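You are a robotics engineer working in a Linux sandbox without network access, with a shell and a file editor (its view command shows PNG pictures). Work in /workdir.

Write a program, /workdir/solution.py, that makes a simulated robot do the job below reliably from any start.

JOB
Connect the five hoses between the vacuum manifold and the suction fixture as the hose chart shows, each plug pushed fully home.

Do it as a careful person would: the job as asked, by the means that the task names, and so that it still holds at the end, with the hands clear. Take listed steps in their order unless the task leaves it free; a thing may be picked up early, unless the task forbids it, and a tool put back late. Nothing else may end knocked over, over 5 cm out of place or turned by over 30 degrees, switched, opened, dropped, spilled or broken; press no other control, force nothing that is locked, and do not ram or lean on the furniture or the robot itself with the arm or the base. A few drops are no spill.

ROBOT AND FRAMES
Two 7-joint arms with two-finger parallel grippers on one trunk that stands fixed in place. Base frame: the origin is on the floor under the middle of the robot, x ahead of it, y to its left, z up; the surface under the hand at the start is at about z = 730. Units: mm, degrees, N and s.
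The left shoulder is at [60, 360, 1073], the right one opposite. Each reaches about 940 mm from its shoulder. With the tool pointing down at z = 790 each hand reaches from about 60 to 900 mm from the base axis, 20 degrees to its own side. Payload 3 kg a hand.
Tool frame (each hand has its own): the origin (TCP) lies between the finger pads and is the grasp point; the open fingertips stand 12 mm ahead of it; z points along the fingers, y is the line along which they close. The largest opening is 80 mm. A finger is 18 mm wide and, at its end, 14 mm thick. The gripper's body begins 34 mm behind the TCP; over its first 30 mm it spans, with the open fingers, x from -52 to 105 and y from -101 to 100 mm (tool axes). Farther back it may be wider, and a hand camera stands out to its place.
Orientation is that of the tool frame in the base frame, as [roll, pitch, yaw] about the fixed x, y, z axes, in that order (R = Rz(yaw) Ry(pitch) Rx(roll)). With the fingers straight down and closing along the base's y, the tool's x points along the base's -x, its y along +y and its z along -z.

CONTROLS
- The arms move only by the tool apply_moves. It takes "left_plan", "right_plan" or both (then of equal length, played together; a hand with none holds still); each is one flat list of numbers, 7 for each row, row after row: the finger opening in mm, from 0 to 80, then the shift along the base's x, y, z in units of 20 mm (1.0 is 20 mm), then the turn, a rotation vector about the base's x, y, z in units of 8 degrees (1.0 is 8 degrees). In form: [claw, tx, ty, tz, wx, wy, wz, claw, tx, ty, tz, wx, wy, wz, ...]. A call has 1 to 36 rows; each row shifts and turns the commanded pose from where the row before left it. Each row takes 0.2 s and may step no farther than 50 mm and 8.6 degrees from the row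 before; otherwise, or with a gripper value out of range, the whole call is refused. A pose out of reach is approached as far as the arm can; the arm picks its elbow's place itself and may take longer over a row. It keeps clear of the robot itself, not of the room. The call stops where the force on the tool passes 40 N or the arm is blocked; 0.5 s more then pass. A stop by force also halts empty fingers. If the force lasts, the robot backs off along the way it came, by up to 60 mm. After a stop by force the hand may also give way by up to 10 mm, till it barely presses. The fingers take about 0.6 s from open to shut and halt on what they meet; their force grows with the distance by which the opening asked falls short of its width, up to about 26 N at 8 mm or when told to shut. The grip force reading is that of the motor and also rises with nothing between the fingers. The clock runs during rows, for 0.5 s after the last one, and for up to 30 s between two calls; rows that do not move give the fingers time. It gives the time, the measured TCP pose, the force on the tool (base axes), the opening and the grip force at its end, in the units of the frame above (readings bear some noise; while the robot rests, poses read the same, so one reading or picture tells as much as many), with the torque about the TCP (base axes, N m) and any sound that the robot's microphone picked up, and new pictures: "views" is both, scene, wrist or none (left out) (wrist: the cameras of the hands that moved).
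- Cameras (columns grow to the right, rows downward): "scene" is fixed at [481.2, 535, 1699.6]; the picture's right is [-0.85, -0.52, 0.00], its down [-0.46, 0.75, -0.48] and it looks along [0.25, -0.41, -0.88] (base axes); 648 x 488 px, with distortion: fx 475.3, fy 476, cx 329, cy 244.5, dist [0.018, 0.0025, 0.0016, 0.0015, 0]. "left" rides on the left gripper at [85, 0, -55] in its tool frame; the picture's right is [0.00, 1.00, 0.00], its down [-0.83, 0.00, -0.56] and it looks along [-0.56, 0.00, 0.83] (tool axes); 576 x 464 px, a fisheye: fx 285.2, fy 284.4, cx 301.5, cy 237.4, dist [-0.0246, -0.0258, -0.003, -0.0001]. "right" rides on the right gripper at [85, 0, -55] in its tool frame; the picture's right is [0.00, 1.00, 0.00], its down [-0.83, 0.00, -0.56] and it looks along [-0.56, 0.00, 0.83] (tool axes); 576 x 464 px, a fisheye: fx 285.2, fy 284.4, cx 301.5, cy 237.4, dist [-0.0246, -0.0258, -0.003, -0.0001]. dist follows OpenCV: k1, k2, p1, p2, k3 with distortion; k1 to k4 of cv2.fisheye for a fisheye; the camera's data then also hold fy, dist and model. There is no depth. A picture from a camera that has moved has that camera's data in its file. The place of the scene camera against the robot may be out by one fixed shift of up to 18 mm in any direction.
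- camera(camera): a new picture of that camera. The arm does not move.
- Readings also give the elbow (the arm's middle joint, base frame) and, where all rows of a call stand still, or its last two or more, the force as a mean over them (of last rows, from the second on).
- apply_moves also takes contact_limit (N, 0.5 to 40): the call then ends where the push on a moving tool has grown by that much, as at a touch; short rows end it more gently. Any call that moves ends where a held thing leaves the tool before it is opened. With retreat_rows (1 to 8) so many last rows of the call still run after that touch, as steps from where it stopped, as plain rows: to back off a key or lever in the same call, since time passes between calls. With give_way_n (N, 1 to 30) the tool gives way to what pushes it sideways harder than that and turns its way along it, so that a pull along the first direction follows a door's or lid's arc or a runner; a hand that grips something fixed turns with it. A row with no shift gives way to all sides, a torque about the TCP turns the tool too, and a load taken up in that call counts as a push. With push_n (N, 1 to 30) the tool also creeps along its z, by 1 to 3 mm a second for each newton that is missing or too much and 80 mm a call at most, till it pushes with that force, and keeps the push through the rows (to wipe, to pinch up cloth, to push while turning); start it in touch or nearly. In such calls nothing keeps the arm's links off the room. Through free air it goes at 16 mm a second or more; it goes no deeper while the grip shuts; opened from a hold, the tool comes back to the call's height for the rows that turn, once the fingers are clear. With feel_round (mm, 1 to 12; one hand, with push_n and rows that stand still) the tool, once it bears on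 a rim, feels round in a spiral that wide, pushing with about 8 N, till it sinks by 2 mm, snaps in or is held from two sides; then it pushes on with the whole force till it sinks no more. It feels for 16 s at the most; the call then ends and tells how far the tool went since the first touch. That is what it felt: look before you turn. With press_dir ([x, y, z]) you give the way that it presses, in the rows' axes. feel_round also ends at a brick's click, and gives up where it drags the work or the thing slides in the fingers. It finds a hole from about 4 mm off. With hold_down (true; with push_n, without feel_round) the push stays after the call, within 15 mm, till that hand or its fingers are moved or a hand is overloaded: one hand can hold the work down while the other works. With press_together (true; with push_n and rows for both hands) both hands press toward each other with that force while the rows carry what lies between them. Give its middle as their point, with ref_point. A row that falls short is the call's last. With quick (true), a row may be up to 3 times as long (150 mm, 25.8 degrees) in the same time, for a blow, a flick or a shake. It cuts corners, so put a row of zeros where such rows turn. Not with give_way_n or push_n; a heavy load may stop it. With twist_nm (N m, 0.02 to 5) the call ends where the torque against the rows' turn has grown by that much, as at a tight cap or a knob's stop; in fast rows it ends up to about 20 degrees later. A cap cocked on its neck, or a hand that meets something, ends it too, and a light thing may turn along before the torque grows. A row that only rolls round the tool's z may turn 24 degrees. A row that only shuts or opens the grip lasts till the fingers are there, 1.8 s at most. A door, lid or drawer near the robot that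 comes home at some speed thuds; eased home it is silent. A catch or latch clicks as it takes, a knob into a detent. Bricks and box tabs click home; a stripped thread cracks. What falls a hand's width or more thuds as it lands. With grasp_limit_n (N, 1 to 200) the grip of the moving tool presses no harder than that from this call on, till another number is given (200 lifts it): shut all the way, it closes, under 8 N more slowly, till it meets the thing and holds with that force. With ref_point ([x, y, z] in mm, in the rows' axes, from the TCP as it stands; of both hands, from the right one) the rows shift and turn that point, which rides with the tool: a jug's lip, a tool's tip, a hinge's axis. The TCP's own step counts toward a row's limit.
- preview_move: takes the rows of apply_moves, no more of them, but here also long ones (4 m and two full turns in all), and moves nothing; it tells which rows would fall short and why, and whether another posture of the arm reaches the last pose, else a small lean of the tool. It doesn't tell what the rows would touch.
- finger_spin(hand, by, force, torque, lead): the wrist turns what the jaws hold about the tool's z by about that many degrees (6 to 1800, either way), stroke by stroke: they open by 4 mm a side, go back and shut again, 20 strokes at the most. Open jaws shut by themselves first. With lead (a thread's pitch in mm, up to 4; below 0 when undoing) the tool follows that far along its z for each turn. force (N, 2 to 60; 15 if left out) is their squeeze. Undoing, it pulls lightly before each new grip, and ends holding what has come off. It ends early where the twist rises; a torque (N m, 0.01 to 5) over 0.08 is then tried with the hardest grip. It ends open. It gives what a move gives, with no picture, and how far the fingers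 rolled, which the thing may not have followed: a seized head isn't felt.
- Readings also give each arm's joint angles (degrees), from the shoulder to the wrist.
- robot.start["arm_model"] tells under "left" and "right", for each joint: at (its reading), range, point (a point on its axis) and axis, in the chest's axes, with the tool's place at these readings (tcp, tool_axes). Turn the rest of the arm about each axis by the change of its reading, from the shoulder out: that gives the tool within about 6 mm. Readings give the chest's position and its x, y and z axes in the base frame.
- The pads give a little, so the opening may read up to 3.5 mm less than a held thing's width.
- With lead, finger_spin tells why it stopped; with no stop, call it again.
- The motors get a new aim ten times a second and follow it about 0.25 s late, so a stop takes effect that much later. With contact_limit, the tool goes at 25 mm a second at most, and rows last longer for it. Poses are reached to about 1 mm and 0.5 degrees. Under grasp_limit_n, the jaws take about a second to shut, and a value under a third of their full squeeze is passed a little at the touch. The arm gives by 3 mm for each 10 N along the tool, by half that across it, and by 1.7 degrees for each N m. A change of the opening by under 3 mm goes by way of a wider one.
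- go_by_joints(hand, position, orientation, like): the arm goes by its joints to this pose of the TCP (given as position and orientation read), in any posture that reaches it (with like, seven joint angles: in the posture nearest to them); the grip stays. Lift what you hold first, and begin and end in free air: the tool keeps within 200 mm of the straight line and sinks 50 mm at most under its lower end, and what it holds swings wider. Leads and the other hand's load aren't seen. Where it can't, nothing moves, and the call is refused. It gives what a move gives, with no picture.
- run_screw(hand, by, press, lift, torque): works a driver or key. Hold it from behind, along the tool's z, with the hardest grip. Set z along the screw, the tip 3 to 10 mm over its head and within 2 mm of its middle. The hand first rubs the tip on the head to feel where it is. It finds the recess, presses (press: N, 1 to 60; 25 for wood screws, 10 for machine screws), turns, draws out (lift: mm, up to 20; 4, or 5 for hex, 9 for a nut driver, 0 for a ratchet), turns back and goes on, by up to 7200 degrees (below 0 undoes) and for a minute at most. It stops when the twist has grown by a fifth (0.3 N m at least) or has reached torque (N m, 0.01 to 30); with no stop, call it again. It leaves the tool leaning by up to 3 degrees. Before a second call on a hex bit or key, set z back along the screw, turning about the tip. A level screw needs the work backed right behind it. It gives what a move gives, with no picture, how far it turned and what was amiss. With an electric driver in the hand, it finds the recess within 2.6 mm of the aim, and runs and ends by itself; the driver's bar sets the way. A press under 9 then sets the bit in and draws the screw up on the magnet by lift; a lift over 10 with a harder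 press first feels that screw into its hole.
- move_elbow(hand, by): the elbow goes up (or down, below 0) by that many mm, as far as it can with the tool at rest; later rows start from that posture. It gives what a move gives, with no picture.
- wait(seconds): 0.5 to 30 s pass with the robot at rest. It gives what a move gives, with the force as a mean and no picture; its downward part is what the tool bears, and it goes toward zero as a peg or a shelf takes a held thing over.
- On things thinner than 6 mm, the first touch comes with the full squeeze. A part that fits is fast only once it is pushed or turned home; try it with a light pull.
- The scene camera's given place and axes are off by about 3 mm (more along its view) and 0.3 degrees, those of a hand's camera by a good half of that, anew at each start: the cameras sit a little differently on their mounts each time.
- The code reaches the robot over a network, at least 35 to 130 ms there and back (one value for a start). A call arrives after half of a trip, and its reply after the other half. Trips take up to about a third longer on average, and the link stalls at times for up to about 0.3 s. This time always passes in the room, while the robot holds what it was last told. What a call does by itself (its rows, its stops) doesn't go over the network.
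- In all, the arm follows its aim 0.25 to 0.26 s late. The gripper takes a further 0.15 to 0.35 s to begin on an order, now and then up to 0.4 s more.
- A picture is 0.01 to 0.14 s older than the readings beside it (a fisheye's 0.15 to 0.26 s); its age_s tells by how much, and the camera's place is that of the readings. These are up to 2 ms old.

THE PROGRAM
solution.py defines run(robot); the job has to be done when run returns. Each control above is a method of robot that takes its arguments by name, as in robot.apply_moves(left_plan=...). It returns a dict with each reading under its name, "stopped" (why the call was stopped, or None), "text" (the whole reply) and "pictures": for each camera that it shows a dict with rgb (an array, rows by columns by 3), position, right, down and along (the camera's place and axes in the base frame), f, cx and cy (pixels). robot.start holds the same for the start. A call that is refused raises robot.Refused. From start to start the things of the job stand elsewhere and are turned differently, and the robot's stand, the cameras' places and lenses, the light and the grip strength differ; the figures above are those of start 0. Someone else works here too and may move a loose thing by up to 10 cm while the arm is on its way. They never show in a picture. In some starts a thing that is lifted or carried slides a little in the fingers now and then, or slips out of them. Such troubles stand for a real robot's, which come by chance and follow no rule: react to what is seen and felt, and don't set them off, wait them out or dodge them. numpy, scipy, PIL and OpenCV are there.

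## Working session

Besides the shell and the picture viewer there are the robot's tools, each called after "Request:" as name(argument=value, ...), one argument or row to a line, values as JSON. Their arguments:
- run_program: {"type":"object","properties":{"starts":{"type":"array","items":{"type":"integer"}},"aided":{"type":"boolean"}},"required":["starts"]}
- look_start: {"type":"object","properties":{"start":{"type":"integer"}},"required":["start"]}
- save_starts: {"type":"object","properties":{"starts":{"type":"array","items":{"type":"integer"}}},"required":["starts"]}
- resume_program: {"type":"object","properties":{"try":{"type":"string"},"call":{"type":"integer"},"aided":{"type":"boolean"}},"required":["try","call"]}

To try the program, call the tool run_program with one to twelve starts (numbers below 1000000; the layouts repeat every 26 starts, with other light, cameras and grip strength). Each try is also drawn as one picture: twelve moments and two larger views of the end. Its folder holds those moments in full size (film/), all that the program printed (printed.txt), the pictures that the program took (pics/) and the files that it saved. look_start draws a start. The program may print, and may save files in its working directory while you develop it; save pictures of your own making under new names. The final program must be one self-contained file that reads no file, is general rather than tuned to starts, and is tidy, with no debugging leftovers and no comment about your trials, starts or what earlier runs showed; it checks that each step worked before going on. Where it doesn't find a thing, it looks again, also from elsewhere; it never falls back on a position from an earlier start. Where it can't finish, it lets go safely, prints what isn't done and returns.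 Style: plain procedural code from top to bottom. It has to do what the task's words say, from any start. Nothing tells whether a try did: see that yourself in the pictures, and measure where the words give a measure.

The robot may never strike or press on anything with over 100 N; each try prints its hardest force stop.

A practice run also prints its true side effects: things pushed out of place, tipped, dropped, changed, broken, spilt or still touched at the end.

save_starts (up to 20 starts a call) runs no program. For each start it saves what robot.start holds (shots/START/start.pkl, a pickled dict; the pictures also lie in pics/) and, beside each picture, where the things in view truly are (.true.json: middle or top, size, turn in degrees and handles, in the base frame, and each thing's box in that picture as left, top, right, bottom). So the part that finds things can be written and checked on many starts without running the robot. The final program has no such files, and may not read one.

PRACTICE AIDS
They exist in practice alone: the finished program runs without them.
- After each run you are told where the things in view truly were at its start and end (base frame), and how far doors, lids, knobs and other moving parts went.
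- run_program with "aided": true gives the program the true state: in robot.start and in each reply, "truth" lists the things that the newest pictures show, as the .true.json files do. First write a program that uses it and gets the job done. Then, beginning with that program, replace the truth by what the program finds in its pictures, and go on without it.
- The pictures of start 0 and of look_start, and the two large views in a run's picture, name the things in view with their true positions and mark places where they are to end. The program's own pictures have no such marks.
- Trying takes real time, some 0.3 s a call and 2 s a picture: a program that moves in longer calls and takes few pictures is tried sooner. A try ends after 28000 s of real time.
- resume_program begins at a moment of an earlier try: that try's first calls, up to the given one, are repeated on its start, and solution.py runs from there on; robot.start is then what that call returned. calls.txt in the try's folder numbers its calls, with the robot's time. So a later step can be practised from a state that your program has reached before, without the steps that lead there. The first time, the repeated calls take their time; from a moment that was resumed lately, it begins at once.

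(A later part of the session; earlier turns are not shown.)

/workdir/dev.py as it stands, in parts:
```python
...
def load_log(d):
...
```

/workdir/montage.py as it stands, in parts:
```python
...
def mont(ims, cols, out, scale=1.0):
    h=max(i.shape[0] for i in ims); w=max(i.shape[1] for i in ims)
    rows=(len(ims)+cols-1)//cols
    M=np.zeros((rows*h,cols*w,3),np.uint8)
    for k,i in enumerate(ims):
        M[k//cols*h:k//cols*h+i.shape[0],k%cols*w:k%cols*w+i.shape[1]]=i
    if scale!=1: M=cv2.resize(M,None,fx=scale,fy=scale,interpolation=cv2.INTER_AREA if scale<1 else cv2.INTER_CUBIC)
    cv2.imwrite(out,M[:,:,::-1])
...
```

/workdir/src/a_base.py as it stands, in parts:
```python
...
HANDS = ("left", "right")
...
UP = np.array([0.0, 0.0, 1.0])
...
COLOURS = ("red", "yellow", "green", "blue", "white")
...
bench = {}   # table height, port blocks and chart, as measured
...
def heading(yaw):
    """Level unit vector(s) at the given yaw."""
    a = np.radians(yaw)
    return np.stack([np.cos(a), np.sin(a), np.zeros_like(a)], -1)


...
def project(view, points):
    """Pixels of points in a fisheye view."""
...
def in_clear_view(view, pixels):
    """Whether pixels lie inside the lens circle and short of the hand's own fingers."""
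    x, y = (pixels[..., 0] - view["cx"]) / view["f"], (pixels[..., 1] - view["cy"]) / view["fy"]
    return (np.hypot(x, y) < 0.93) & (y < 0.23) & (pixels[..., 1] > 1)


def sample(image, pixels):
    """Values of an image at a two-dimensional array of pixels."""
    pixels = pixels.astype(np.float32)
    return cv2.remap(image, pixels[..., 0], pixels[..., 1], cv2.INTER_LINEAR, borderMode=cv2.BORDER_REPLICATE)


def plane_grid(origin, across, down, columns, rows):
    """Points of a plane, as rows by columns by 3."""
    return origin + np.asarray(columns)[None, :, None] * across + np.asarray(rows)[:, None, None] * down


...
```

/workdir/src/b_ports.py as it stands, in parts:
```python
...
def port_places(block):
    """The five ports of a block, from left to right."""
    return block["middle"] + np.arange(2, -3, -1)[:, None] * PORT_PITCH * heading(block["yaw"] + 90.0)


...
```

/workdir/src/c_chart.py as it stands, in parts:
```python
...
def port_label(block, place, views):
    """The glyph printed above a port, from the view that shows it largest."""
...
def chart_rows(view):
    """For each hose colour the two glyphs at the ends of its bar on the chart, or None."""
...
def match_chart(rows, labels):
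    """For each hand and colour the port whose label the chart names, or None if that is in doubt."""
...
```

View /workdir/v/a.png

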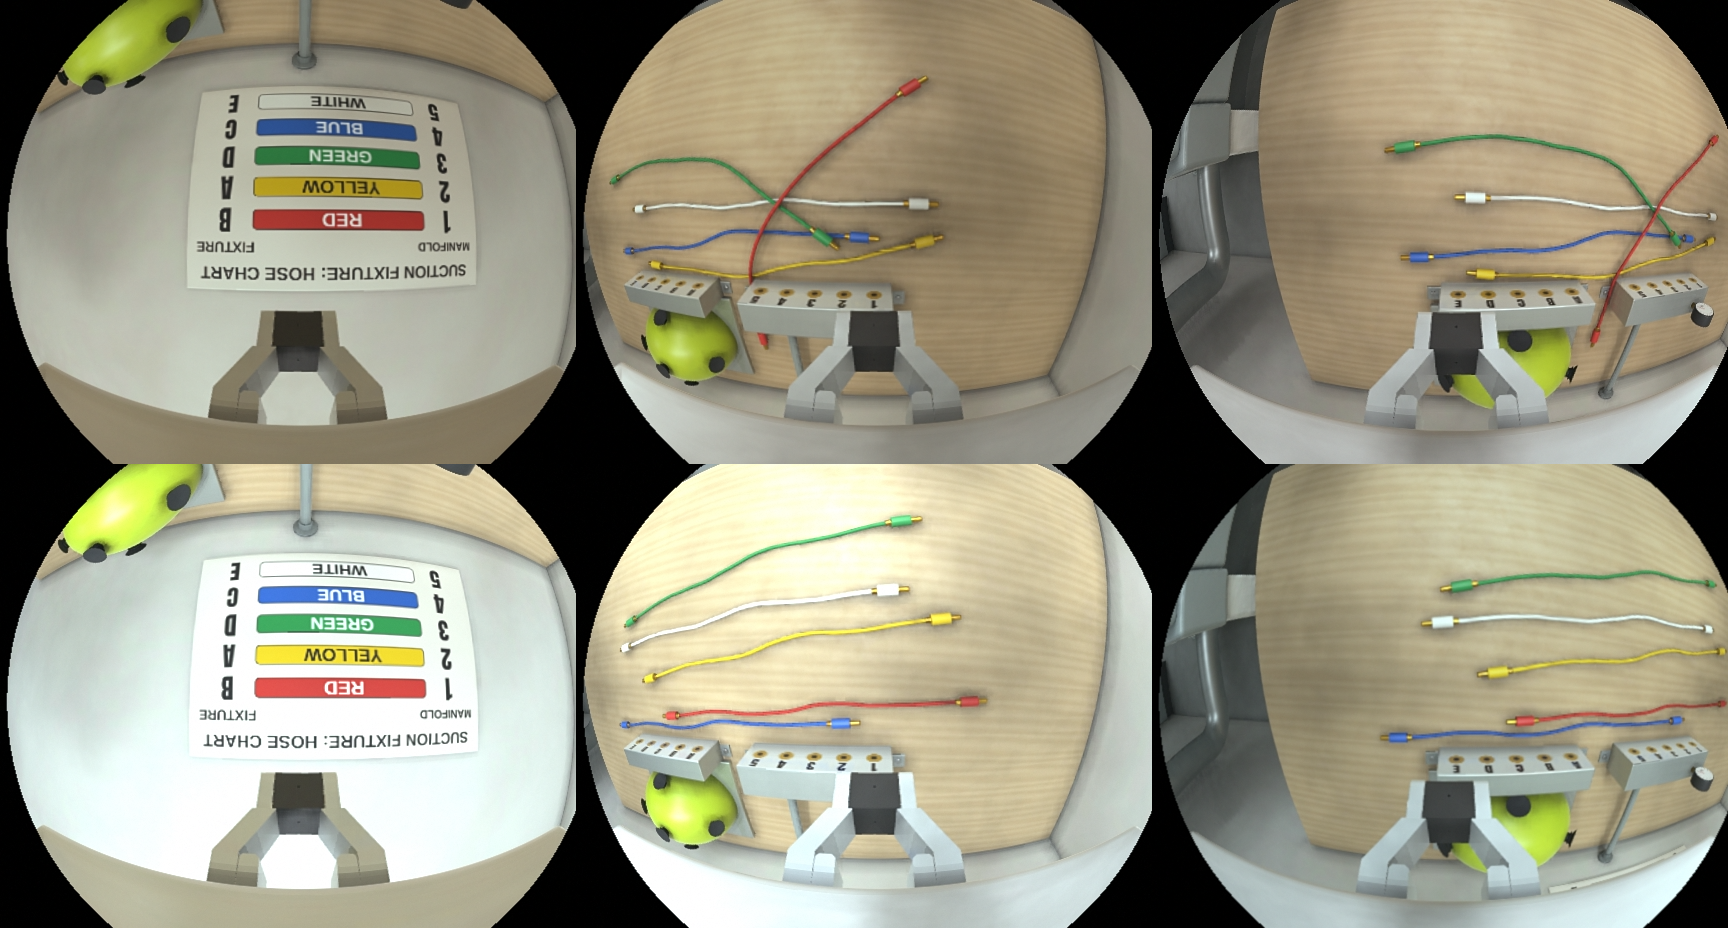

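```bash
cd /workdir && ls -la . src runs && cat src/a_base.py
```

```text
.:
total 116
drwxr-xr-x  8 agent agent  4096 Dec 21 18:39 .
drwxr-xr-x 22 root  root   4096 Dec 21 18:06 ..
-rw-r--r--  1 agent agent   498 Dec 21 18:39 dev.py
-rw-r--r--  1 agent agent  1357 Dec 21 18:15 e1.py
-rw-r--r--  1 agent agent  1842 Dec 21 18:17 e2.py
-rw-r--r--  1 agent agent  1904 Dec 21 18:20 e3.py
-rw-r--r--  1 agent agent  1160 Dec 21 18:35 e4.py
-rw-r--r--  1 agent agent  1843 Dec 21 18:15 explib.py
-rw-r--r--  1 agent agent  1640 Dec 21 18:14 geo.py
-rw-r--r--  1 agent agent  1374 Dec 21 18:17 m1.py
-rw-r--r--  1 agent agent   721 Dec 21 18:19 m2.py
-rw-r--r--  1 agent agent   818 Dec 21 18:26 m3.py
-rw-r--r--  1 agent agent  1675 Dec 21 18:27 m4.py
-rw-r--r--  1 agent agent  1888 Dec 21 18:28 m5.py
-rw-r--r--  1 agent agent   430 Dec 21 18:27 m6.py
-rw-r--r--  1 agent agent  1067 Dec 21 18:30 m7.py
-rw-r--r--  1 agent agent   991 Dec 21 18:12 montage.py
drwxr-xr-x  2 agent agent  4096 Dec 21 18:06 pics
drwxr-xr-x 13 agent agent  4096 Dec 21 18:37 runs
drwxr-xr-x 28 agent agent  4096 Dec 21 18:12 shots
-rw-r--r--  1 agent agent   336 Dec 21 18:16 show.py
-rw-r--r--  1 agent agent 16594 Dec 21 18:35 solution.py
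drwxr-xr-x  2 agent agent  4096 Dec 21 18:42 src
drwxr-xr-x  3 agent agent  4096 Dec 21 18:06 start0
drwxr-xr-x  2 agent agent  4096 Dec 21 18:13 v

runs:
total 52
drwxr-xr-x 13 agent agent 4096 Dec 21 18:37 .
drwxr-xr-x  8 agent agent 4096 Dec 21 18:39 ..
drwxr-xr-x  4 agent agent 4096 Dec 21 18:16 003_start0
drwxr-xr-x  4 agent agent 4096 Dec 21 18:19 004_start0
drwxr-xr-x  4 agent agent 4096 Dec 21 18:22 005_start0
drwxr-xr-x  4 agent agent 4096 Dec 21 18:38 006_start0
drwxr-xr-x  4 agent agent 4096 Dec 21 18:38 006_start10
drwxr-xr-x  4 agent agent 4096 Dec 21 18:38 006_start13
drwxr-xr-x  4 agent agent 4096 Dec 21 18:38 006_start2
drwxr-xr-x  4 agent agent 4096 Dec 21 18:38 006_start20
drwxr-xr-x  4 agent agent 4096 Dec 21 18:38 006_start21
drwxr-xr-x  4 agent agent 4096 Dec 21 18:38 006_start7
drwxr-xr-x  4 agent agent 4096 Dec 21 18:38 006_start8

src:
total 36
drwxr-xr-x 2 agent agent 4096 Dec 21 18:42 .
drwxr-xr-x 8 agent agent 4096 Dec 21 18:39 ..
-rw-r--r-- 1 agent agent 9753 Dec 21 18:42 a_base.py
-rw-r--r-- 1 agent agent 6922 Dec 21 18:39 b_ports.py
-rw-r--r-- 1 agent agent 4959 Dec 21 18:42 c_chart.py
"""Connect five hoses between the manifold and the fixture as the wall chart shows.

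The hand cameras measure the ten ports, read the chart and map the hoses on the table. The plugs
are then picked up one by one and pushed home. A plug that cannot be gripped where it lies is first
drawn to a free place by its hose. Units are mm, degrees and N; places are in the base frame.
"""
import cv2
import numpy as np
from scipy import ndimage
from scipy.optimize import least_squares, linear_sum_assignment
from scipy.spatial.transform import Rotation

HANDS = ("left", "right")
SIDE = {"left": 1, "right": -1}
UP = np.array([0.0, 0.0, 1.0])
TABLE_GUESS = 730.0

# Sizes of the parts. Along a plug, 0 is the middle of its coloured sleeve and the tip is ahead.
PORT_PITCH, PORT_HEIGHT, RING_RADIUS = 45.0, 40.0, 11.0
BLOCK_HALF, BLOCK_TOP = 115.0, 80.0
SLEEVE_RADIUS, SLEEVE_HALF, TIP_END, BARB_END = 8.0, 14.0, 30.0, -22.0
HOSE_RADIUS, HOSE_LENGTH = 3.0, 490.0

# Colours as log(red/green) and log(blue/green), taken relative to the wood of the table.
COLOURS = ("red", "yellow", "green", "blue", "white")
CHROMA = {"red": (0.78, 0.16), "yellow": (-0.02, -0.85), "green": (-0.78, -0.25),
          "blue": (-0.44, 0.74), "white": (-0.17, 0.21), "brass": (0.2, -0.75)}

arms = {}    # per hand: commanded pose, last reading, correction of the camera mount
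bench = {}   # table height, port blocks and chart, as measured


# ---------------------------------------------------------------- geometry and cameras

def heading(yaw):
    """Level unit vector(s) at the given yaw."""
    a = np.radians(yaw)
    return np.stack([np.cos(a), np.sin(a), np.zeros_like(a)], -1)


def yaw_of(vector):
    return np.degrees(np.arctan2(vector[..., 1], vector[..., 0]))


def wrap(angle):
    return (angle + 180.0) % 360.0 - 180.0


def unit(vector):
    return vector / (np.linalg.norm(vector, axis=-1, keepdims=True) + 1e-12)


def tool_axes(yaw, tilt):
    """Tool orientation with the fingers leaning by tilt toward yaw and the camera behind them."""
    return Rotation.from_euler("yz", [-tilt, yaw], degrees=True).as_matrix() @ np.diag([-1.0, 1.0, -1.0])


def bench_point(distance, sideways, height):
    """The place so far in front of the port faces, left of the gap between the blocks and over the table."""
    return bench["origin"] - distance * heading(bench["yaw"]) + sideways * heading(bench["yaw"] + 90.0) + height * UP


def on_bench(points):
    """The reverse of bench_point."""
    offset = np.asarray(points) - bench["origin"]
    return -offset @ heading(bench["yaw"]), offset @ heading(bench["yaw"] + 90.0), offset[..., 2]


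def remount(picture, mount):
    """The picture with its camera shifted and turned by the mount's error."""
    axes = np.array([picture["right"], picture["down"], picture["along"]], float)
    turned = Rotation.from_rotvec(mount[3:], degrees=True).as_matrix() @ axes
    return dict(picture, eye=np.asarray(picture["position"], float) + mount[:3] @ axes, axes=turned)


def project(view, points):
    """Pixels of points in a fisheye view."""
    q = (np.asarray(points) - view["eye"]) @ view["axes"].T
    k = view["dist"]
    r = np.hypot(q[..., 0], q[..., 1]) + 1e-9
    t = np.minimum(np.arctan2(r, q[..., 2]), 1.4)
    t2 = t * t
    scale = t * (1 + t2 * (k[0] + t2 * (k[1] + t2 * (k[2] + t2 * k[3])))) / r
    return np.stack([view["f"] * q[..., 0] * scale + view["cx"], view["fy"] * q[..., 1] * scale + view["cy"]], -1)


def rays(view, pixels):
    """Unit directions of pixels in a fisheye view."""
    pixels = np.asarray(pixels, float)
    x, y = (pixels[..., 0] - view["cx"]) / view["f"], (pixels[..., 1] - view["cy"]) / view["fy"]
    k = view["dist"]
    r = np.hypot(x, y) + 1e-12
    t = r
    for _ in range(12):
        t2 = t * t
        t = np.minimum(r / (1 + t2 * (k[0] + t2 * (k[1] + t2 * (k[2] + t2 * k[3])))), 1.4)
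    return np.stack([np.sin(t) * x / r, np.sin(t) * y / r, np.cos(t)], -1) @ view["axes"]


def in_clear_view(view, pixels):
    """Whether pixels lie inside the lens circle and short of the hand's own fingers."""
    x, y = (pixels[..., 0] - view["cx"]) / view["f"], (pixels[..., 1] - view["cy"]) / view["fy"]
    return (np.hypot(x, y) < 0.93) & (y < 0.23) & (pixels[..., 1] > 1)


def sample(image, pixels):
    """Values of an image at a two-dimensional array of pixels."""
    pixels = pixels.astype(np.float32)
    return cv2.remap(image, pixels[..., 0], pixels[..., 1], cv2.INTER_LINEAR, borderMode=cv2.BORDER_REPLICATE)


def plane_grid(origin, across, down, columns, rows):
    """Points of a plane, as rows by columns by 3."""
    return origin + np.asarray(columns)[None, :, None] * across + np.asarray(rows)[:, None, None] * down


def wood_colour(view):
    """Colour of the table in a view: the median of what lies ahead of the robot and looks like wood."""
    points = plane_grid(TABLE_GUESS * UP, heading(0.0), heading(90.0), np.arange(300, 900, 6), np.arange(-550, 650, 6))
    pixels = project(view, points)
    colours = sample(view["rgb"], pixels)[in_clear_view(view, pixels)].astype(float) + 1
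    warmth = np.log(colours[:, 0] / colours[:, 2])
    colours = colours[(warmth > 0.2) & (warmth < 0.75) & (colours[:, 1] > 40)]
    return np.median(colours, 0) if len(colours) > 30 else None


def tints(rgb, wood):
    """log(red/green), log(blue/green) and log(green) of colours, relative to the wood."""
    level = np.log(rgb.astype(np.float32) / wood.astype(np.float32) + 0.02)
    return np.stack([level[..., 0] - level[..., 1], level[..., 2] - level[..., 1], level[..., 1]], -1)


def colour_shares(shade):
    """For each hose colour and for brass, how much of it (0 to 1) each pixel shows."""
    shares = {}
    for name, chroma in CHROMA.items():
        size = np.hypot(*chroma)
        along = (shade[..., 0] * chroma[0] + shade[..., 1] * chroma[1]) / size
        beside = np.abs(shade[..., 0] * chroma[1] - shade[..., 1] * chroma[0]) / size
        purity = np.clip((0.75 * along + 0.06 - beside) / (0.3 * np.abs(along) + 0.03), 0, 1)
        shares[name] = np.clip((along / size - 0.15) / 0.6, 0, 1) * purity
    shares["white"] *= 1 - np.clip(2.5 * cv2.dilate(shares["blue"] - 0.45, np.ones((5, 5), np.uint8)), 0, 1)
    shares["blue"] *= 1 - shares["white"] * (shade[..., 2] > -0.15)
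    return shares


def look(robot, hand):
    """A new picture from the hand's camera, with its corrected place and its colours."""
    arm = arms[hand]
    view = remount(robot.camera(camera=hand)["pictures"][hand], arm["mount"])
    if arm["wood"] is None:
        arm["wood"] = wood_colour(view)
    view["tints"] = tints(view["rgb"], arm["wood"])
    return view


# ---------------------------------------------------------------- motion

def measured_pose(hand, reply):
    return (np.array(reply[hand + "_position"], float),
            Rotation.from_euler("xyz", reply[hand + "_orientation"], degrees=True).as_matrix())


def take_reading(hand, reply, resume):
    """Keep a reply; where the hand did not get to its aim, go on from where it is."""
    arm = arms[hand]
    arm["reply"] = reply
    arm["at"], arm["at_axes"] = measured_pose(hand, reply)
    if resume:
        arm["aim"], arm["axes"] = arm["at"], arm["at_axes"]
        across = arm["axes"][:, 1]
        arm["yaw"] += wrap(yaw_of(across) - 90.0 - arm["yaw"])
        arm["tilt"] = np.degrees(np.arctan2(arm["axes"][:, 2] @ heading(arm["yaw"]), -arm["axes"][2, 2]))


def move(robot, hand, path, opening=None, step=40.0, settle=0, **options):
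    """Go through (position, yaw, tilt) poses in straight lines. True if the hand got to the last."""
    arm = arms[hand]
    if opening is not None:
        arm["opening"] = float(opening)
    rows = []
    for position, yaw, tilt in path:
        start, yaw0, tilt0 = arm["aim"], arm["yaw"], arm["tilt"]
        count = int(max(np.linalg.norm(position - start) / step, np.hypot(yaw - yaw0, tilt - tilt0) / 7.5)) + 1
        for share in np.arange(1, count + 1) / count:
            axes = tool_axes(yaw0 + share * (yaw - yaw0), tilt0 + share * (tilt - tilt0))
            turn = Rotation.from_matrix(axes @ arm["axes"].T).as_rotvec(degrees=True)
            turn *= min(1.0, 8.5 / (np.linalg.norm(turn) + 1e-9))
            rows.append([arm["opening"], *((position - start) / count / 20.0), *(turn / 8.0)])
            arm["axes"] = Rotation.from_rotvec(turn, degrees=True).as_matrix() @ arm["axes"]
        arm.update(aim=np.array(position, float), yaw=float(yaw), tilt=float(tilt))
    rows += [[arm["opening"], 0, 0, 0, 0, 0, 0]] * settle
    for first in range(0, len(rows), 36):
        plan = [float(value) for row in rows[first:first + 36] for value in row]
        reply = robot.apply_moves(**{hand + "_plan": plan}, **options)
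        if reply["stopped"]:
            take_reading(hand, reply, True)
            return False
    arrived = np.linalg.norm(measured_pose(hand, reply)[0] - arm["aim"]) < 8.0
    take_reading(hand, reply, not arrived)
    return arrived


def shift(robot, hand, by, **options):
    """Move the hand by a vector without turning it."""
    arm = arms[hand]
    return move(robot, hand, [(arm["aim"] + by, arm["yaw"], arm["tilt"])], **options)


def set_opening(robot, hand, opening):
    """Open or shut the fingers; gives the opening that they come to."""
    move(robot, hand, [], opening=opening, settle=1)
    return arms[hand]["reply"][hand + "_opening"]


def wake_arms(robot):
    for hand in HANDS:
        arms[hand] = dict(yaw=0.0, opening=robot.start[hand + "_opening"], mount=np.zeros(6))
        arms[hand]["opening"] = min(arms[hand]["opening"], 80.0)
        take_reading(hand, robot.start, True)
        arms[hand]["wood"] = wood_colour(remount(robot.start["pictures"][hand], np.zeros(6)))
```

```bash
cd /workdir && cat src/b_ports.py src/c_chart.py dev.py e4.py montage.py
```

```text
# ---------------------------------------------------------------- the port blocks

def port_places(block):
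    """The five ports of a block, from left to right."""
    return block["middle"] + np.arange(2, -3, -1)[:, None] * PORT_PITCH * heading(block["yaw"] + 90.0)


def ring_candidates(view):
    """Places at port height where the view shows a brass ring on a grey face."""
    shade = view["tints"]
    labels, _ = ndimage.label(shade[..., 0] - shade[..., 1] > -0.1)
    found = []
    for number, box in enumerate(ndimage.find_objects(labels), 1):
        rows, columns = np.nonzero(labels[box] == number)
        if not 20 <= len(rows) <= 3000:
            continue
        pixels = np.c_[columns + box[1].start, rows + box[0].start]
        ray = rays(view, pixels.mean(0))
        if ray[2] > -0.1 or ray[0] < 0.1:
            continue
        middle = view["eye"] + ray * (TABLE_GUESS + PORT_HEIGHT - view["eye"][2]) / ray[2]
        fan = rays(view, pixels)
        on_face = view["eye"] + fan * ((middle[0] - view["eye"][0]) / np.maximum(fan[:, 0], 0.01))[:, None]
        spread = np.sqrt(np.abs(np.linalg.eigvalsh(np.cov(on_face[:, 1:].T))))
        if spread[0] > 0.36 * RING_RADIUS and spread[1] < 0.75 * RING_RADIUS:
            found.append(middle)
    return found


def rows_of_five(rings):
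    """Blocks, from left to right, that explain five evenly spaced rings each."""
    rings = np.array(rings).reshape(-1, 3)
    rows = []
    for a in rings:
        for b in rings:
            if abs(np.linalg.norm(a - b) - 4 * PORT_PITCH) < 12 and a[1] - b[1] > 3 * PORT_PITCH:
                block = dict(middle=(a + b) / 2, yaw=float(yaw_of(a - b)) - 90.0)
                miss = np.linalg.norm(port_places(block)[:, None] - rings, axis=2).min(1)
                if miss.max() < 9:
                    rows.append((miss.sum(), block))
    blocks = []
    for _, block in sorted(rows, key=lambda row: row[0]):
        if all(np.linalg.norm(block["middle"] - other["middle"]) > 2 * BLOCK_HALF for other in blocks):
            blocks.append(block)
    return sorted(blocks[:2], key=lambda block: -block["middle"][1])


def ring_pixel(view, place, yaw):
    """Pixel of the centre of the port ring near a place, or None if it is not seen whole."""
    across, scale, reach = heading(yaw - 90.0), 0.25, 10.0
    steps = np.arange(-14.0 - reach, 14.0 + reach + 0.1, scale)
    pixels = project(view, plane_grid(place, across, -UP, steps, steps))
    inner = pixels[40:-40, 40:-40]
    if not in_clear_view(view, inner).all() or np.ptp(inner[len(inner) // 2], axis=0).max() < 16:
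        return None
    patch = np.log(sample(view["rgb"], pixels).astype(np.float32) + 8)
    radius = np.hypot(*np.meshgrid(steps[40:-40], steps[40:-40])).astype(np.float32)
    hole, disc = (1 / (1 + np.exp((edge - radius) / 0.7)) for edge in (4.5, RING_RADIUS))
    match = (cv2.matchTemplate(patch[..., 0], hole, cv2.TM_CCOEFF_NORMED)
             + cv2.matchTemplate(patch[..., 2], disc, cv2.TM_CCOEFF_NORMED)) / 2
    row, column = np.unravel_index(match.argmax(), match.shape)
    if match[row, column] < 0.65 or not (0 < row < len(match) - 1 and 0 < column < len(match) - 1):
        return None
    offset = []
    for (before, peak, after), index in ((match[row, column - 1:column + 2], column), (match[row - 1:row + 2, column], row)):
        offset.append((index + 0.5 * (before - after) / (before - 2 * peak + after)) * scale - reach)
    return project(view, place + offset[0] * across - offset[1] * UP)


def fit_blocks(blocks, views):
    """Fit the blocks and both camera mounts to the rings in (hand, view) pairs; gives the pixel error."""
    def unpack(x):
        return ([dict(middle=np.array([x[3 * i], x[3 * i + 1], x[6]]), yaw=x[3 * i + 2]) for i in (0, 1)],
                {"left": x[7:13], "right": x[13:19]})

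    def errors(x):
        fitted, mounts = unpack(x)
        places = np.vstack([port_places(block) for block in fitted])
        misses = [(project(remount(view, mounts[hand]), places[ports]) - pixels).ravel() / 0.3
                  for hand, view, ports, pixels in seen]
        return np.concatenate(misses + [x[7:] / np.tile([2.0, 2.0, 2.0, 0.25, 0.25, 0.25], 2)])

    x = np.r_[[value for block in blocks for value in (*block["middle"][:2], block["yaw"])],
              blocks[0]["middle"][2], np.zeros(12)]
    for _ in range(2):
        blocks, mounts = unpack(x)
        seen = []
        for hand, view in views:
            view = remount(view, mounts[hand])
            pixels = [ring_pixel(view, place, block["yaw"]) for block in blocks for place in port_places(block)]
            ports = [i for i, pixel in enumerate(pixels) if pixel is not None]
            if ports:
                seen.append((hand, view, ports, np.array([pixels[i] for i in ports])))
        if any(sum(len(s[2]) for s in seen if s[0] == hand) < 10 for hand in HANDS):
            return None
        fit = least_squares(errors, x, loss="soft_l1", f_scale=2.0)
        x = fit.x
    blocks, mounts = unpack(x)
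    for hand, block in zip(HANDS, blocks):
        arms[hand]["mount"] = mounts[hand]
        bench[hand] = block
    bench["table"] = x[6] - PORT_HEIGHT
    bench["origin"] = (blocks[0]["middle"] + blocks[1]["middle"]) / 2 - PORT_HEIGHT * UP
    bench["yaw"] = (blocks[0]["yaw"] + blocks[1]["yaw"]) / 2
    return 0.3 * np.sqrt(np.mean(fit.fun[:-12] ** 2))


def find_blocks(robot):
    """Rough places of both blocks, looking from several poses until they are seen."""
    rings = []
    for x, y, z in ((520, 200, 270), (440, 260, 300), (580, 150, 230), (480, 330, 330)):
        for hand in HANDS:
            move(robot, hand, [(np.array([x, 50.0 + SIDE[hand] * y, TABLE_GUESS + z]), 0.0, 10.0)], opening=0, settle=2)
            rings += ring_candidates(look(robot, hand))
        blocks = rows_of_five(rings)
        if len(blocks) == 2:
            return blocks
    return None


def measure_blocks(robot):
    """Find the ports and calibrate the hand cameras on them. True if that worked."""
    blocks = find_blocks(robot)
    if blocks is None:
        return False
    views = []
    for extra in (0.0, 30.0):
        for hand, block in zip(HANDS, blocks):
            other = HANDS[1 - HANDS.index(hand)]
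            aside = blocks[HANDS.index(other)]["middle"] + [-150.0, SIDE[other] * 200.0, 280.0]
            move(robot, other, [(aside, 0.0, 0.0)])
            for yaw, tilt, distance, height in ((0, 48, 80, 90), (45, 15, 130, 110), (0, -20, 70, 115), (-45, 15, 130, 110)):
                yaw = block["yaw"] + SIDE[hand] * yaw
                place = block["middle"] - (distance + extra) * heading(yaw) + height * UP
                move(robot, hand, [(place, yaw, tilt)], settle=3)
                views.append((hand, look(robot, hand)))
        error = fit_blocks(blocks, views)
        if error is not None and error < 0.8:
            return True
    return False


# ---------------------------------------------------------------- the chart

def glyph(ink, box):
    """The ink in a box, scaled to a fixed height and made ready for correlation."""
    rows, columns = box
    scale = (rows.stop - rows.start) / 32.0
    v, u = np.mgrid[-19.5:20, -13.5:14]
    pixels = np.stack([(columns.start + columns.stop - 1) / 2 + u * scale, (rows.start + rows.stop - 1) / 2 + v * scale], -1)
    shape = cv2.GaussianBlur(sample(ink, pixels), (0, 0), 0.8)
    return unit((shape - shape.mean()).ravel())


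def ink_marks(rgb, window):
    """How dark each pixel is against its surroundings, and the boxes of the dark marks."""
    grey = rgb.astype(np.float32).mean(2) + 1
    ink = 1 - grey / cv2.morphologyEx(grey, cv2.MORPH_CLOSE, np.ones((window, window), np.uint8))
    return ink, ndimage.find_objects(ndimage.label(ink > 0.33)[0])


def port_label(block, place, views):
    """The glyph printed above a port, from the view that shows it largest."""
    points = plane_grid(place, heading(block["yaw"] - 90.0), -UP, np.arange(-14, 14.1, 0.5), np.arange(-38.5, -12.4, 0.5))
    best, largest = None, 0.0
    for view in views:
        pixels = project(view, points)
        size = abs(np.linalg.det([pixels[0, -1] - pixels[0, 0], pixels[-1, 0] - pixels[0, 0]]))
        if size > largest and in_clear_view(view, pixels).all():
            ink, boxes = ink_marks(sample(view["rgb"], pixels), 25)
            boxes = [box for box in boxes if 30 < box[0].stop - box[0].start < 50]
            if len(boxes) == 1:
                best, largest = glyph(ink, boxes[0]), size
    return best


def chart_rows(view):
    """For each hose colour the two glyphs at the ends of its bar on the chart, or None."""
    wall = bench["origin"] + 300.0 * heading(bench["yaw"])
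    points = plane_grid(wall, heading(bench["yaw"] - 90.0), -UP, np.arange(-550, 350, 0.8), np.arange(-600, -40, 0.8))
    pixels = project(view, points)
    clear = in_clear_view(view, pixels)
    shares = colour_shares(sample(view["tints"], pixels))
    bars = {}
    for colour in COLOURS[:4]:
        boxes = ndimage.find_objects(ndimage.label((shares[colour] > 0.6) & clear)[0])
        boxes = [box for box in boxes if box[1].stop - box[1].start > max(100, 4 * (box[0].stop - box[0].start))]
        if len(boxes) != 1:
            return None
        bars[colour] = [(boxes[0][0].start + boxes[0][0].stop) / 2, boxes[0][0].stop - boxes[0][0].start,
                        boxes[0][1].start, boxes[0][1].stop]
    _, height, left, right = np.median(list(bars.values()), 0)
    ink, boxes = ink_marks(sample(view["rgb"], pixels), 31)
    boxes = [box for box in boxes if 0.8 < (box[0].stop - box[0].start) / height < 1.4
             and box[1].stop - box[1].start < height and clear[box].all()]
    reach = 0.35 * (right - left)
    columns = ([box for box in boxes if left - reach < box[1].stop < left],
               [box for box in boxes if right < box[1].start < right + reach])
    if any(len(column) != len(COLOURS) for column in columns):
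        return None
    rows = {}
    for first, second in zip(*columns):
        level = (first[0].start + first[0].stop) / 2
        named = [colour for colour, bar in bars.items() if abs(bar[0] - level) < height / 2]
        rows[named[0] if named else "white"] = (glyph(ink, first), glyph(ink, second))
    return rows if len(rows) == len(COLOURS) else None


def match_chart(rows, labels):
    """For each hand and colour the port whose label the chart names, or None if that is in doubt."""
    best, best_score = None, 0.6
    for columns in ((0, 1), (1, 0)):
        chart, score = {}, 1.0
        for hand, column in zip(HANDS, columns):
            likeness = np.array([[rows[colour][column] @ label for label in labels[hand]] for colour in COLOURS])
            colours, ports = linear_sum_assignment(-likeness)
            chart[hand] = {COLOURS[c]: int(p) for c, p in zip(colours, ports)}
            score = min(score, likeness[colours, ports].min())
        if score > best_score:
            best, best_score = chart, score
    return best


def read_chart(robot, port_views):
    """Read the chart by matching its glyphs with the labels over the ports. True if that worked."""
    labels = {hand: [port_label(bench[hand], place, port_views) for place in port_places(bench[hand])] for hand in HANDS}
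    if any(label is None for hand in HANDS for label in labels[hand]):
        return False
    move(robot, "right", [survey_pose("right")])
    move(robot, "left", [(bench_point(120, 120, 330), bench["yaw"], 20.0)])
    for distance, sideways, height in ((0, 100, 380), (60, 60, 420), (60, 180, 360), (160, 100, 450)):
        move(robot, "left", [(bench_point(distance, sideways, height), bench["yaw"], 52.0)], settle=2)
        rows = chart_rows(look(robot, "left"))
        bench["chart"] = rows and match_chart(rows, labels)
        if bench["chart"]:
            return True
    return False

import glob,pickle,json,sys
for f in sorted(glob.glob('/workdir/src/[a-y]_*.py')): exec(compile(open(f).read(),f,'exec'))
from montage import mont
def load_log(d):
    LOG,b,a=pickle.load(open(f'{d}/log.pkl','rb'))
    bench.clear(); bench.update(b)
    for h in HANDS: arms[h]=dict(mount=a[h][0],wood=a[h][1])
    out=[]
    for h,v,p,R in LOG:
        v=remount(v,arms[h]['mount']); v['tints']=tints(v['rgb'],arms[h]['wood']); v['hand']=h; v['at']=p; v['at_axes']=R; out.append(v)
    return out
import pickle,time
def run(robot):
    wake_arms(robot)
    LOG=[]
    global look
    l0=look
    def look(robot,hand):
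        v=l0(robot,hand); LOG.append((hand,{k:x for k,x in v.items() if k!='tints'},arms[hand]['at'],arms[hand]['at_axes'])); return v
    t=time.time()
    print(measure_blocks(robot), bench, [arms[h]['mount'].round(2) for h in HANDS], time.time()-t, arms['right']['reply']['t'])
    o=bench['origin']
    move(robot,'right',[(o+[-150,-250,330],0,-15)],settle=2)
    move(robot,'left',[(o+[-100,120,330],0,20),(o+[20,100,380],0,52)],settle=2)
    look(robot,'left')
    move(robot,'left',[(o+[-150,250,330],0,-15)],settle=2)
    look(robot,'left'); look(robot,'right')
    pickle.dump((LOG,bench,{h:(arms[h]['mount'],arms[h]['wood']) for h in HANDS}),open('log.pkl','wb'))
    print(time.time()-t, arms['left']['reply']['t'])
    # out of reach
    print(move(robot,'right',[(np.array([1000,-450,1000.]),0,0)]), arms['right']['at'], arms['right']['reply']['stopped'], arms['right']['reply']['text'][-300:])
    print(move(robot,'right',[(np.array([600,-350,1000.]),0,0)],settle=2), arms['right']['at'], arms['right']['reply']['stopped'])
import sys, pickle, cv2, numpy as np
def mont(ims, cols, out, scale=1.0):
    h=max(i.shape[0] for i in ims); w=max(i.shape[1] for i in ims)
    rows=(len(ims)+cols-1)//cols
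    M=np.zeros((rows*h,cols*w,3),np.uint8)
    for k,i in enumerate(ims):
        M[k//cols*h:k//cols*h+i.shape[0],k%cols*w:k%cols*w+i.shape[1]]=i
    if scale!=1: M=cv2.resize(M,None,fx=scale,fy=scale,interpolation=cv2.INTER_AREA if scale<1 else cv2.INTER_CUBIC)
    cv2.imwrite(out,M[:,:,::-1])
if __name__=='__main__':
    for g in range(3):
        ims=[]
        for s in range(g*9,min(26,g*9+9)):
            st=pickle.load(open(f'shots/{s}/start.pkl','rb'))
            im=st['pictures']['scene']['rgb'].copy()
            cv2.putText(im,str(s),(5,25),0,1,(255,0,0),2)
            ims.append(im)
            print(s, st['left_position'],st['right_position'],st['left_orientation'],st['chest position'],st['pictures']['scene']['position'],st['pictures']['scene']['along'])
        mont(ims,3,f'v/scene{g}.png')
```

View /workdir/start0/pics/000_scene.png

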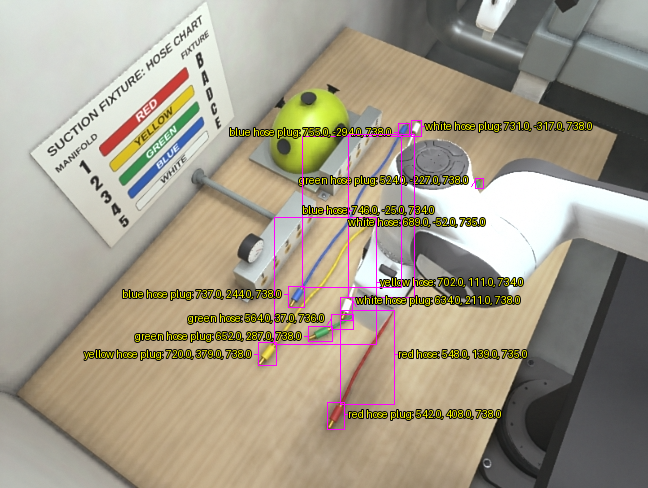

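```bash
cd /workdir && cat > t1.py <<'E'
exec(open('dev.py').read())
V=load_log('runs/006_start0')
ims=[]
for hand in HANDS:
    for place in port_places(bench[hand]):
        block=bench[hand]
        points = plane_grid(place, heading(block["yaw"] - 90.0), -UP, np.arange(-14, 14.1, 0.5), np.arange(-38.5, -12.4, 0.5))
        row=[]
        for view in V[2:10]:
            pixels=project(view,points)
            im=sample(view['rgb'],pixels)
            if not in_clear_view(view,pixels).all(): im=im*0
            ims.append(im)
mont(ims,8,'v/a.png',1.6)
E
python3 t1.py
```

```text
(no output)
```

View /workdir/v/a.png

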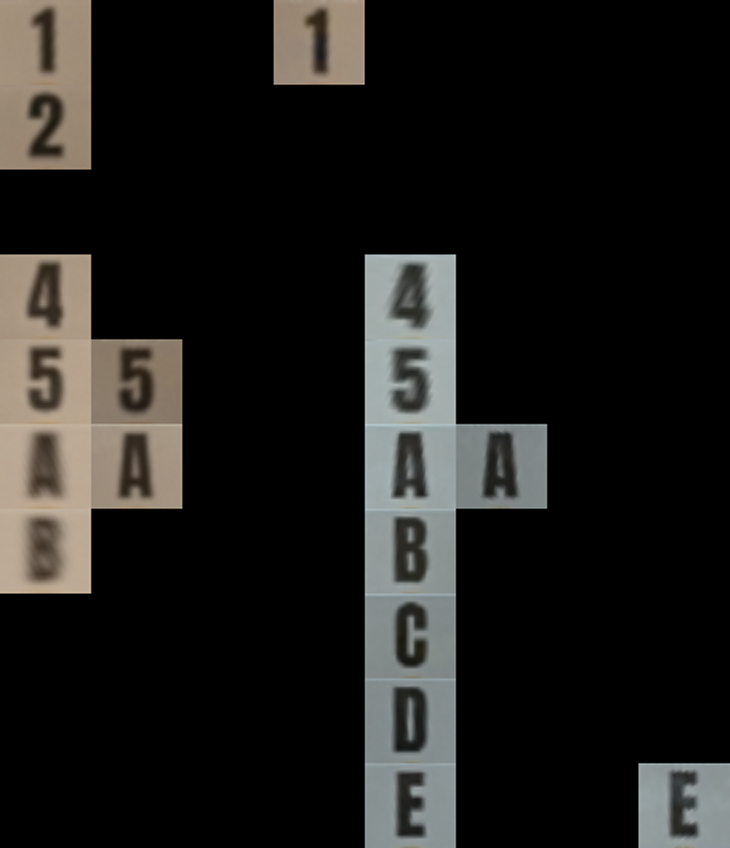

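```bash
cd /workdir && cat > t1.py <<'E'
exec(open('dev.py').read())
icv=in_clear_view
for s in (0,2,7,8,10,13,20,21):
    V=load_log(f'runs/006_start{s}')
    in_clear_view=lambda v,p:(np.hypot((p[...,0]-v['cx'])/v['f'],(p[...,1]-v['cy'])/v['f'])<0.93)&((p[...,1]-v['cy'])/v['f']<0.27)
    labels = {hand: [port_label(bench[hand], place, V[2:10]) for place in port_places(bench[hand])] for hand in HANDS}
    in_clear_view=icv
    rows=chart_rows(V[10])
    print(s,[l is not None for h in HANDS for l in labels[h]].count(True), rows is not None)
    if rows and all(l is not None for h in HANDS for l in labels[h]):
        print(match_chart(rows,labels))
        for h,c in zip(HANDS,(0,1)):
            L=np.array([[rows[colour][c] @ label for label in labels[h]] for colour in COLOURS])
            S=np.sort(L,1); print(S[:,-1].round(2),S[:,-2].round(2))
ims=[]
for s in (0,2,8,21):
    V=load_log(f'runs/006_start{s}')
    ims+=[V[11]['rgb'],V[12]['rgb']]
mont(ims,2,'v/a.png',0.9)
E
python3 t1.py
```

```text
0 10 True
{'left': {'red': 0, 'yellow': 1, 'green': 2, 'blue': 3, 'white': 4}, 'right': {'red': 1, 'yellow': 0, 'green': 3, 'blue': 2, 'white': 4}}
[0.99 0.99 0.98 0.99 0.99] [0.71 0.83 0.85 0.8  0.85]
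[0.99 0.99 0.99 0.98 0.98] [0.96 0.89 0.96 0.92 0.81]
2 10 True
{'left': {'red': 0, 'yellow': 1, 'green': 2, 'blue': 3, 'white': 4}, 'right': {'red': 1, 'yellow': 0, 'green': 3, 'blue': 2, 'white': 4}}
[0.99 0.98 0.98 0.98 0.98] [0.68 0.8  0.85 0.8  0.86]
[0.99 0.99 0.98 0.98 0.99] [0.96 0.9  0.97 0.9  0.82]
7 10 True
{'left': {'red': 0, 'yellow': 1, 'green': 2, 'blue': 3, 'white': 4}, 'right': {'red': 1, 'yellow': 0, 'green': 3, 'blue': 2, 'white': 4}}
[0.99 0.99 0.98 0.99 0.99] [0.71 0.81 0.85 0.81 0.85]
[0.98 0.99 0.99 0.98 0.99] [0.96 0.91 0.98 0.93 0.82]
8 10 True
{'left': {'red': 0, 'yellow': 1, 'green': 2, 'blue': 3, 'white': 4}, 'right': {'red': 1, 'yellow': 0, 'green': 3, 'blue': 2, 'white': 4}}
[1.   0.99 0.98 0.99 0.99] [0.68 0.79 0.85 0.79 0.84]
[1.   1.   0.99 0.98 0.99] [0.96 0.89 0.98 0.93 0.82]
10 10 True
{'left': {'red': 0, 'yellow': 1, 'green': 2, 'blue': 3, 'white': 4}, 'right': {'red': 1, 'yellow': 0, 'green': 3, 'blue': 2, 'white': 4}}
[0.99 0.99 0.98 0.99 0.99] [0.71 0.81 0.87 0.81 0.86]
[0.98 0.99 0.99 0.97 0.99] [0.97 0.89 0.96 0.93 0.81]
13 10 True
{'left': {'red': 0, 'yellow': 1, 'green': 2, 'blue': 3, 'white': 4}, 'right': {'red': 1, 'yellow': 0, 'green': 3, 'blue': 2, 'white': 4}}
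[0.99 0.99 0.99 0.99 0.98] [0.74 0.78 0.85 0.8  0.83]
[1.   0.99 0.99 0.99 0.99] [0.97 0.88 0.96 0.91 0.8 ]
20 10 True
{'left': {'red': 0, 'yellow': 1, 'green': 2, 'blue': 3, 'white': 4}, 'right': {'red': 1, 'yellow': 0, 'green': 3, 'blue': 2, 'white': 4}}
[0.99 0.99 0.99 0.99 0.99] [0.7  0.79 0.86 0.77 0.86]
[0.99 0.99 0.99 0.99 0.99] [0.96 0.89 0.97 0.91 0.83]
21 10 True
{'left': {'red': 0, 'yellow': 1, 'green': 2, 'blue': 3, 'white': 4}, 'right': {'red': 1, 'yellow': 0, 'green': 3, 'blue': 2, 'white': 4}}
[0.99 0.98 0.98 0.99 0.99] [0.74 0.81 0.86 0.8  0.84]
[0.98 0.99 0.99 0.99 0.99] [0.96 0.89 0.96 0.91 0.8 ]
```

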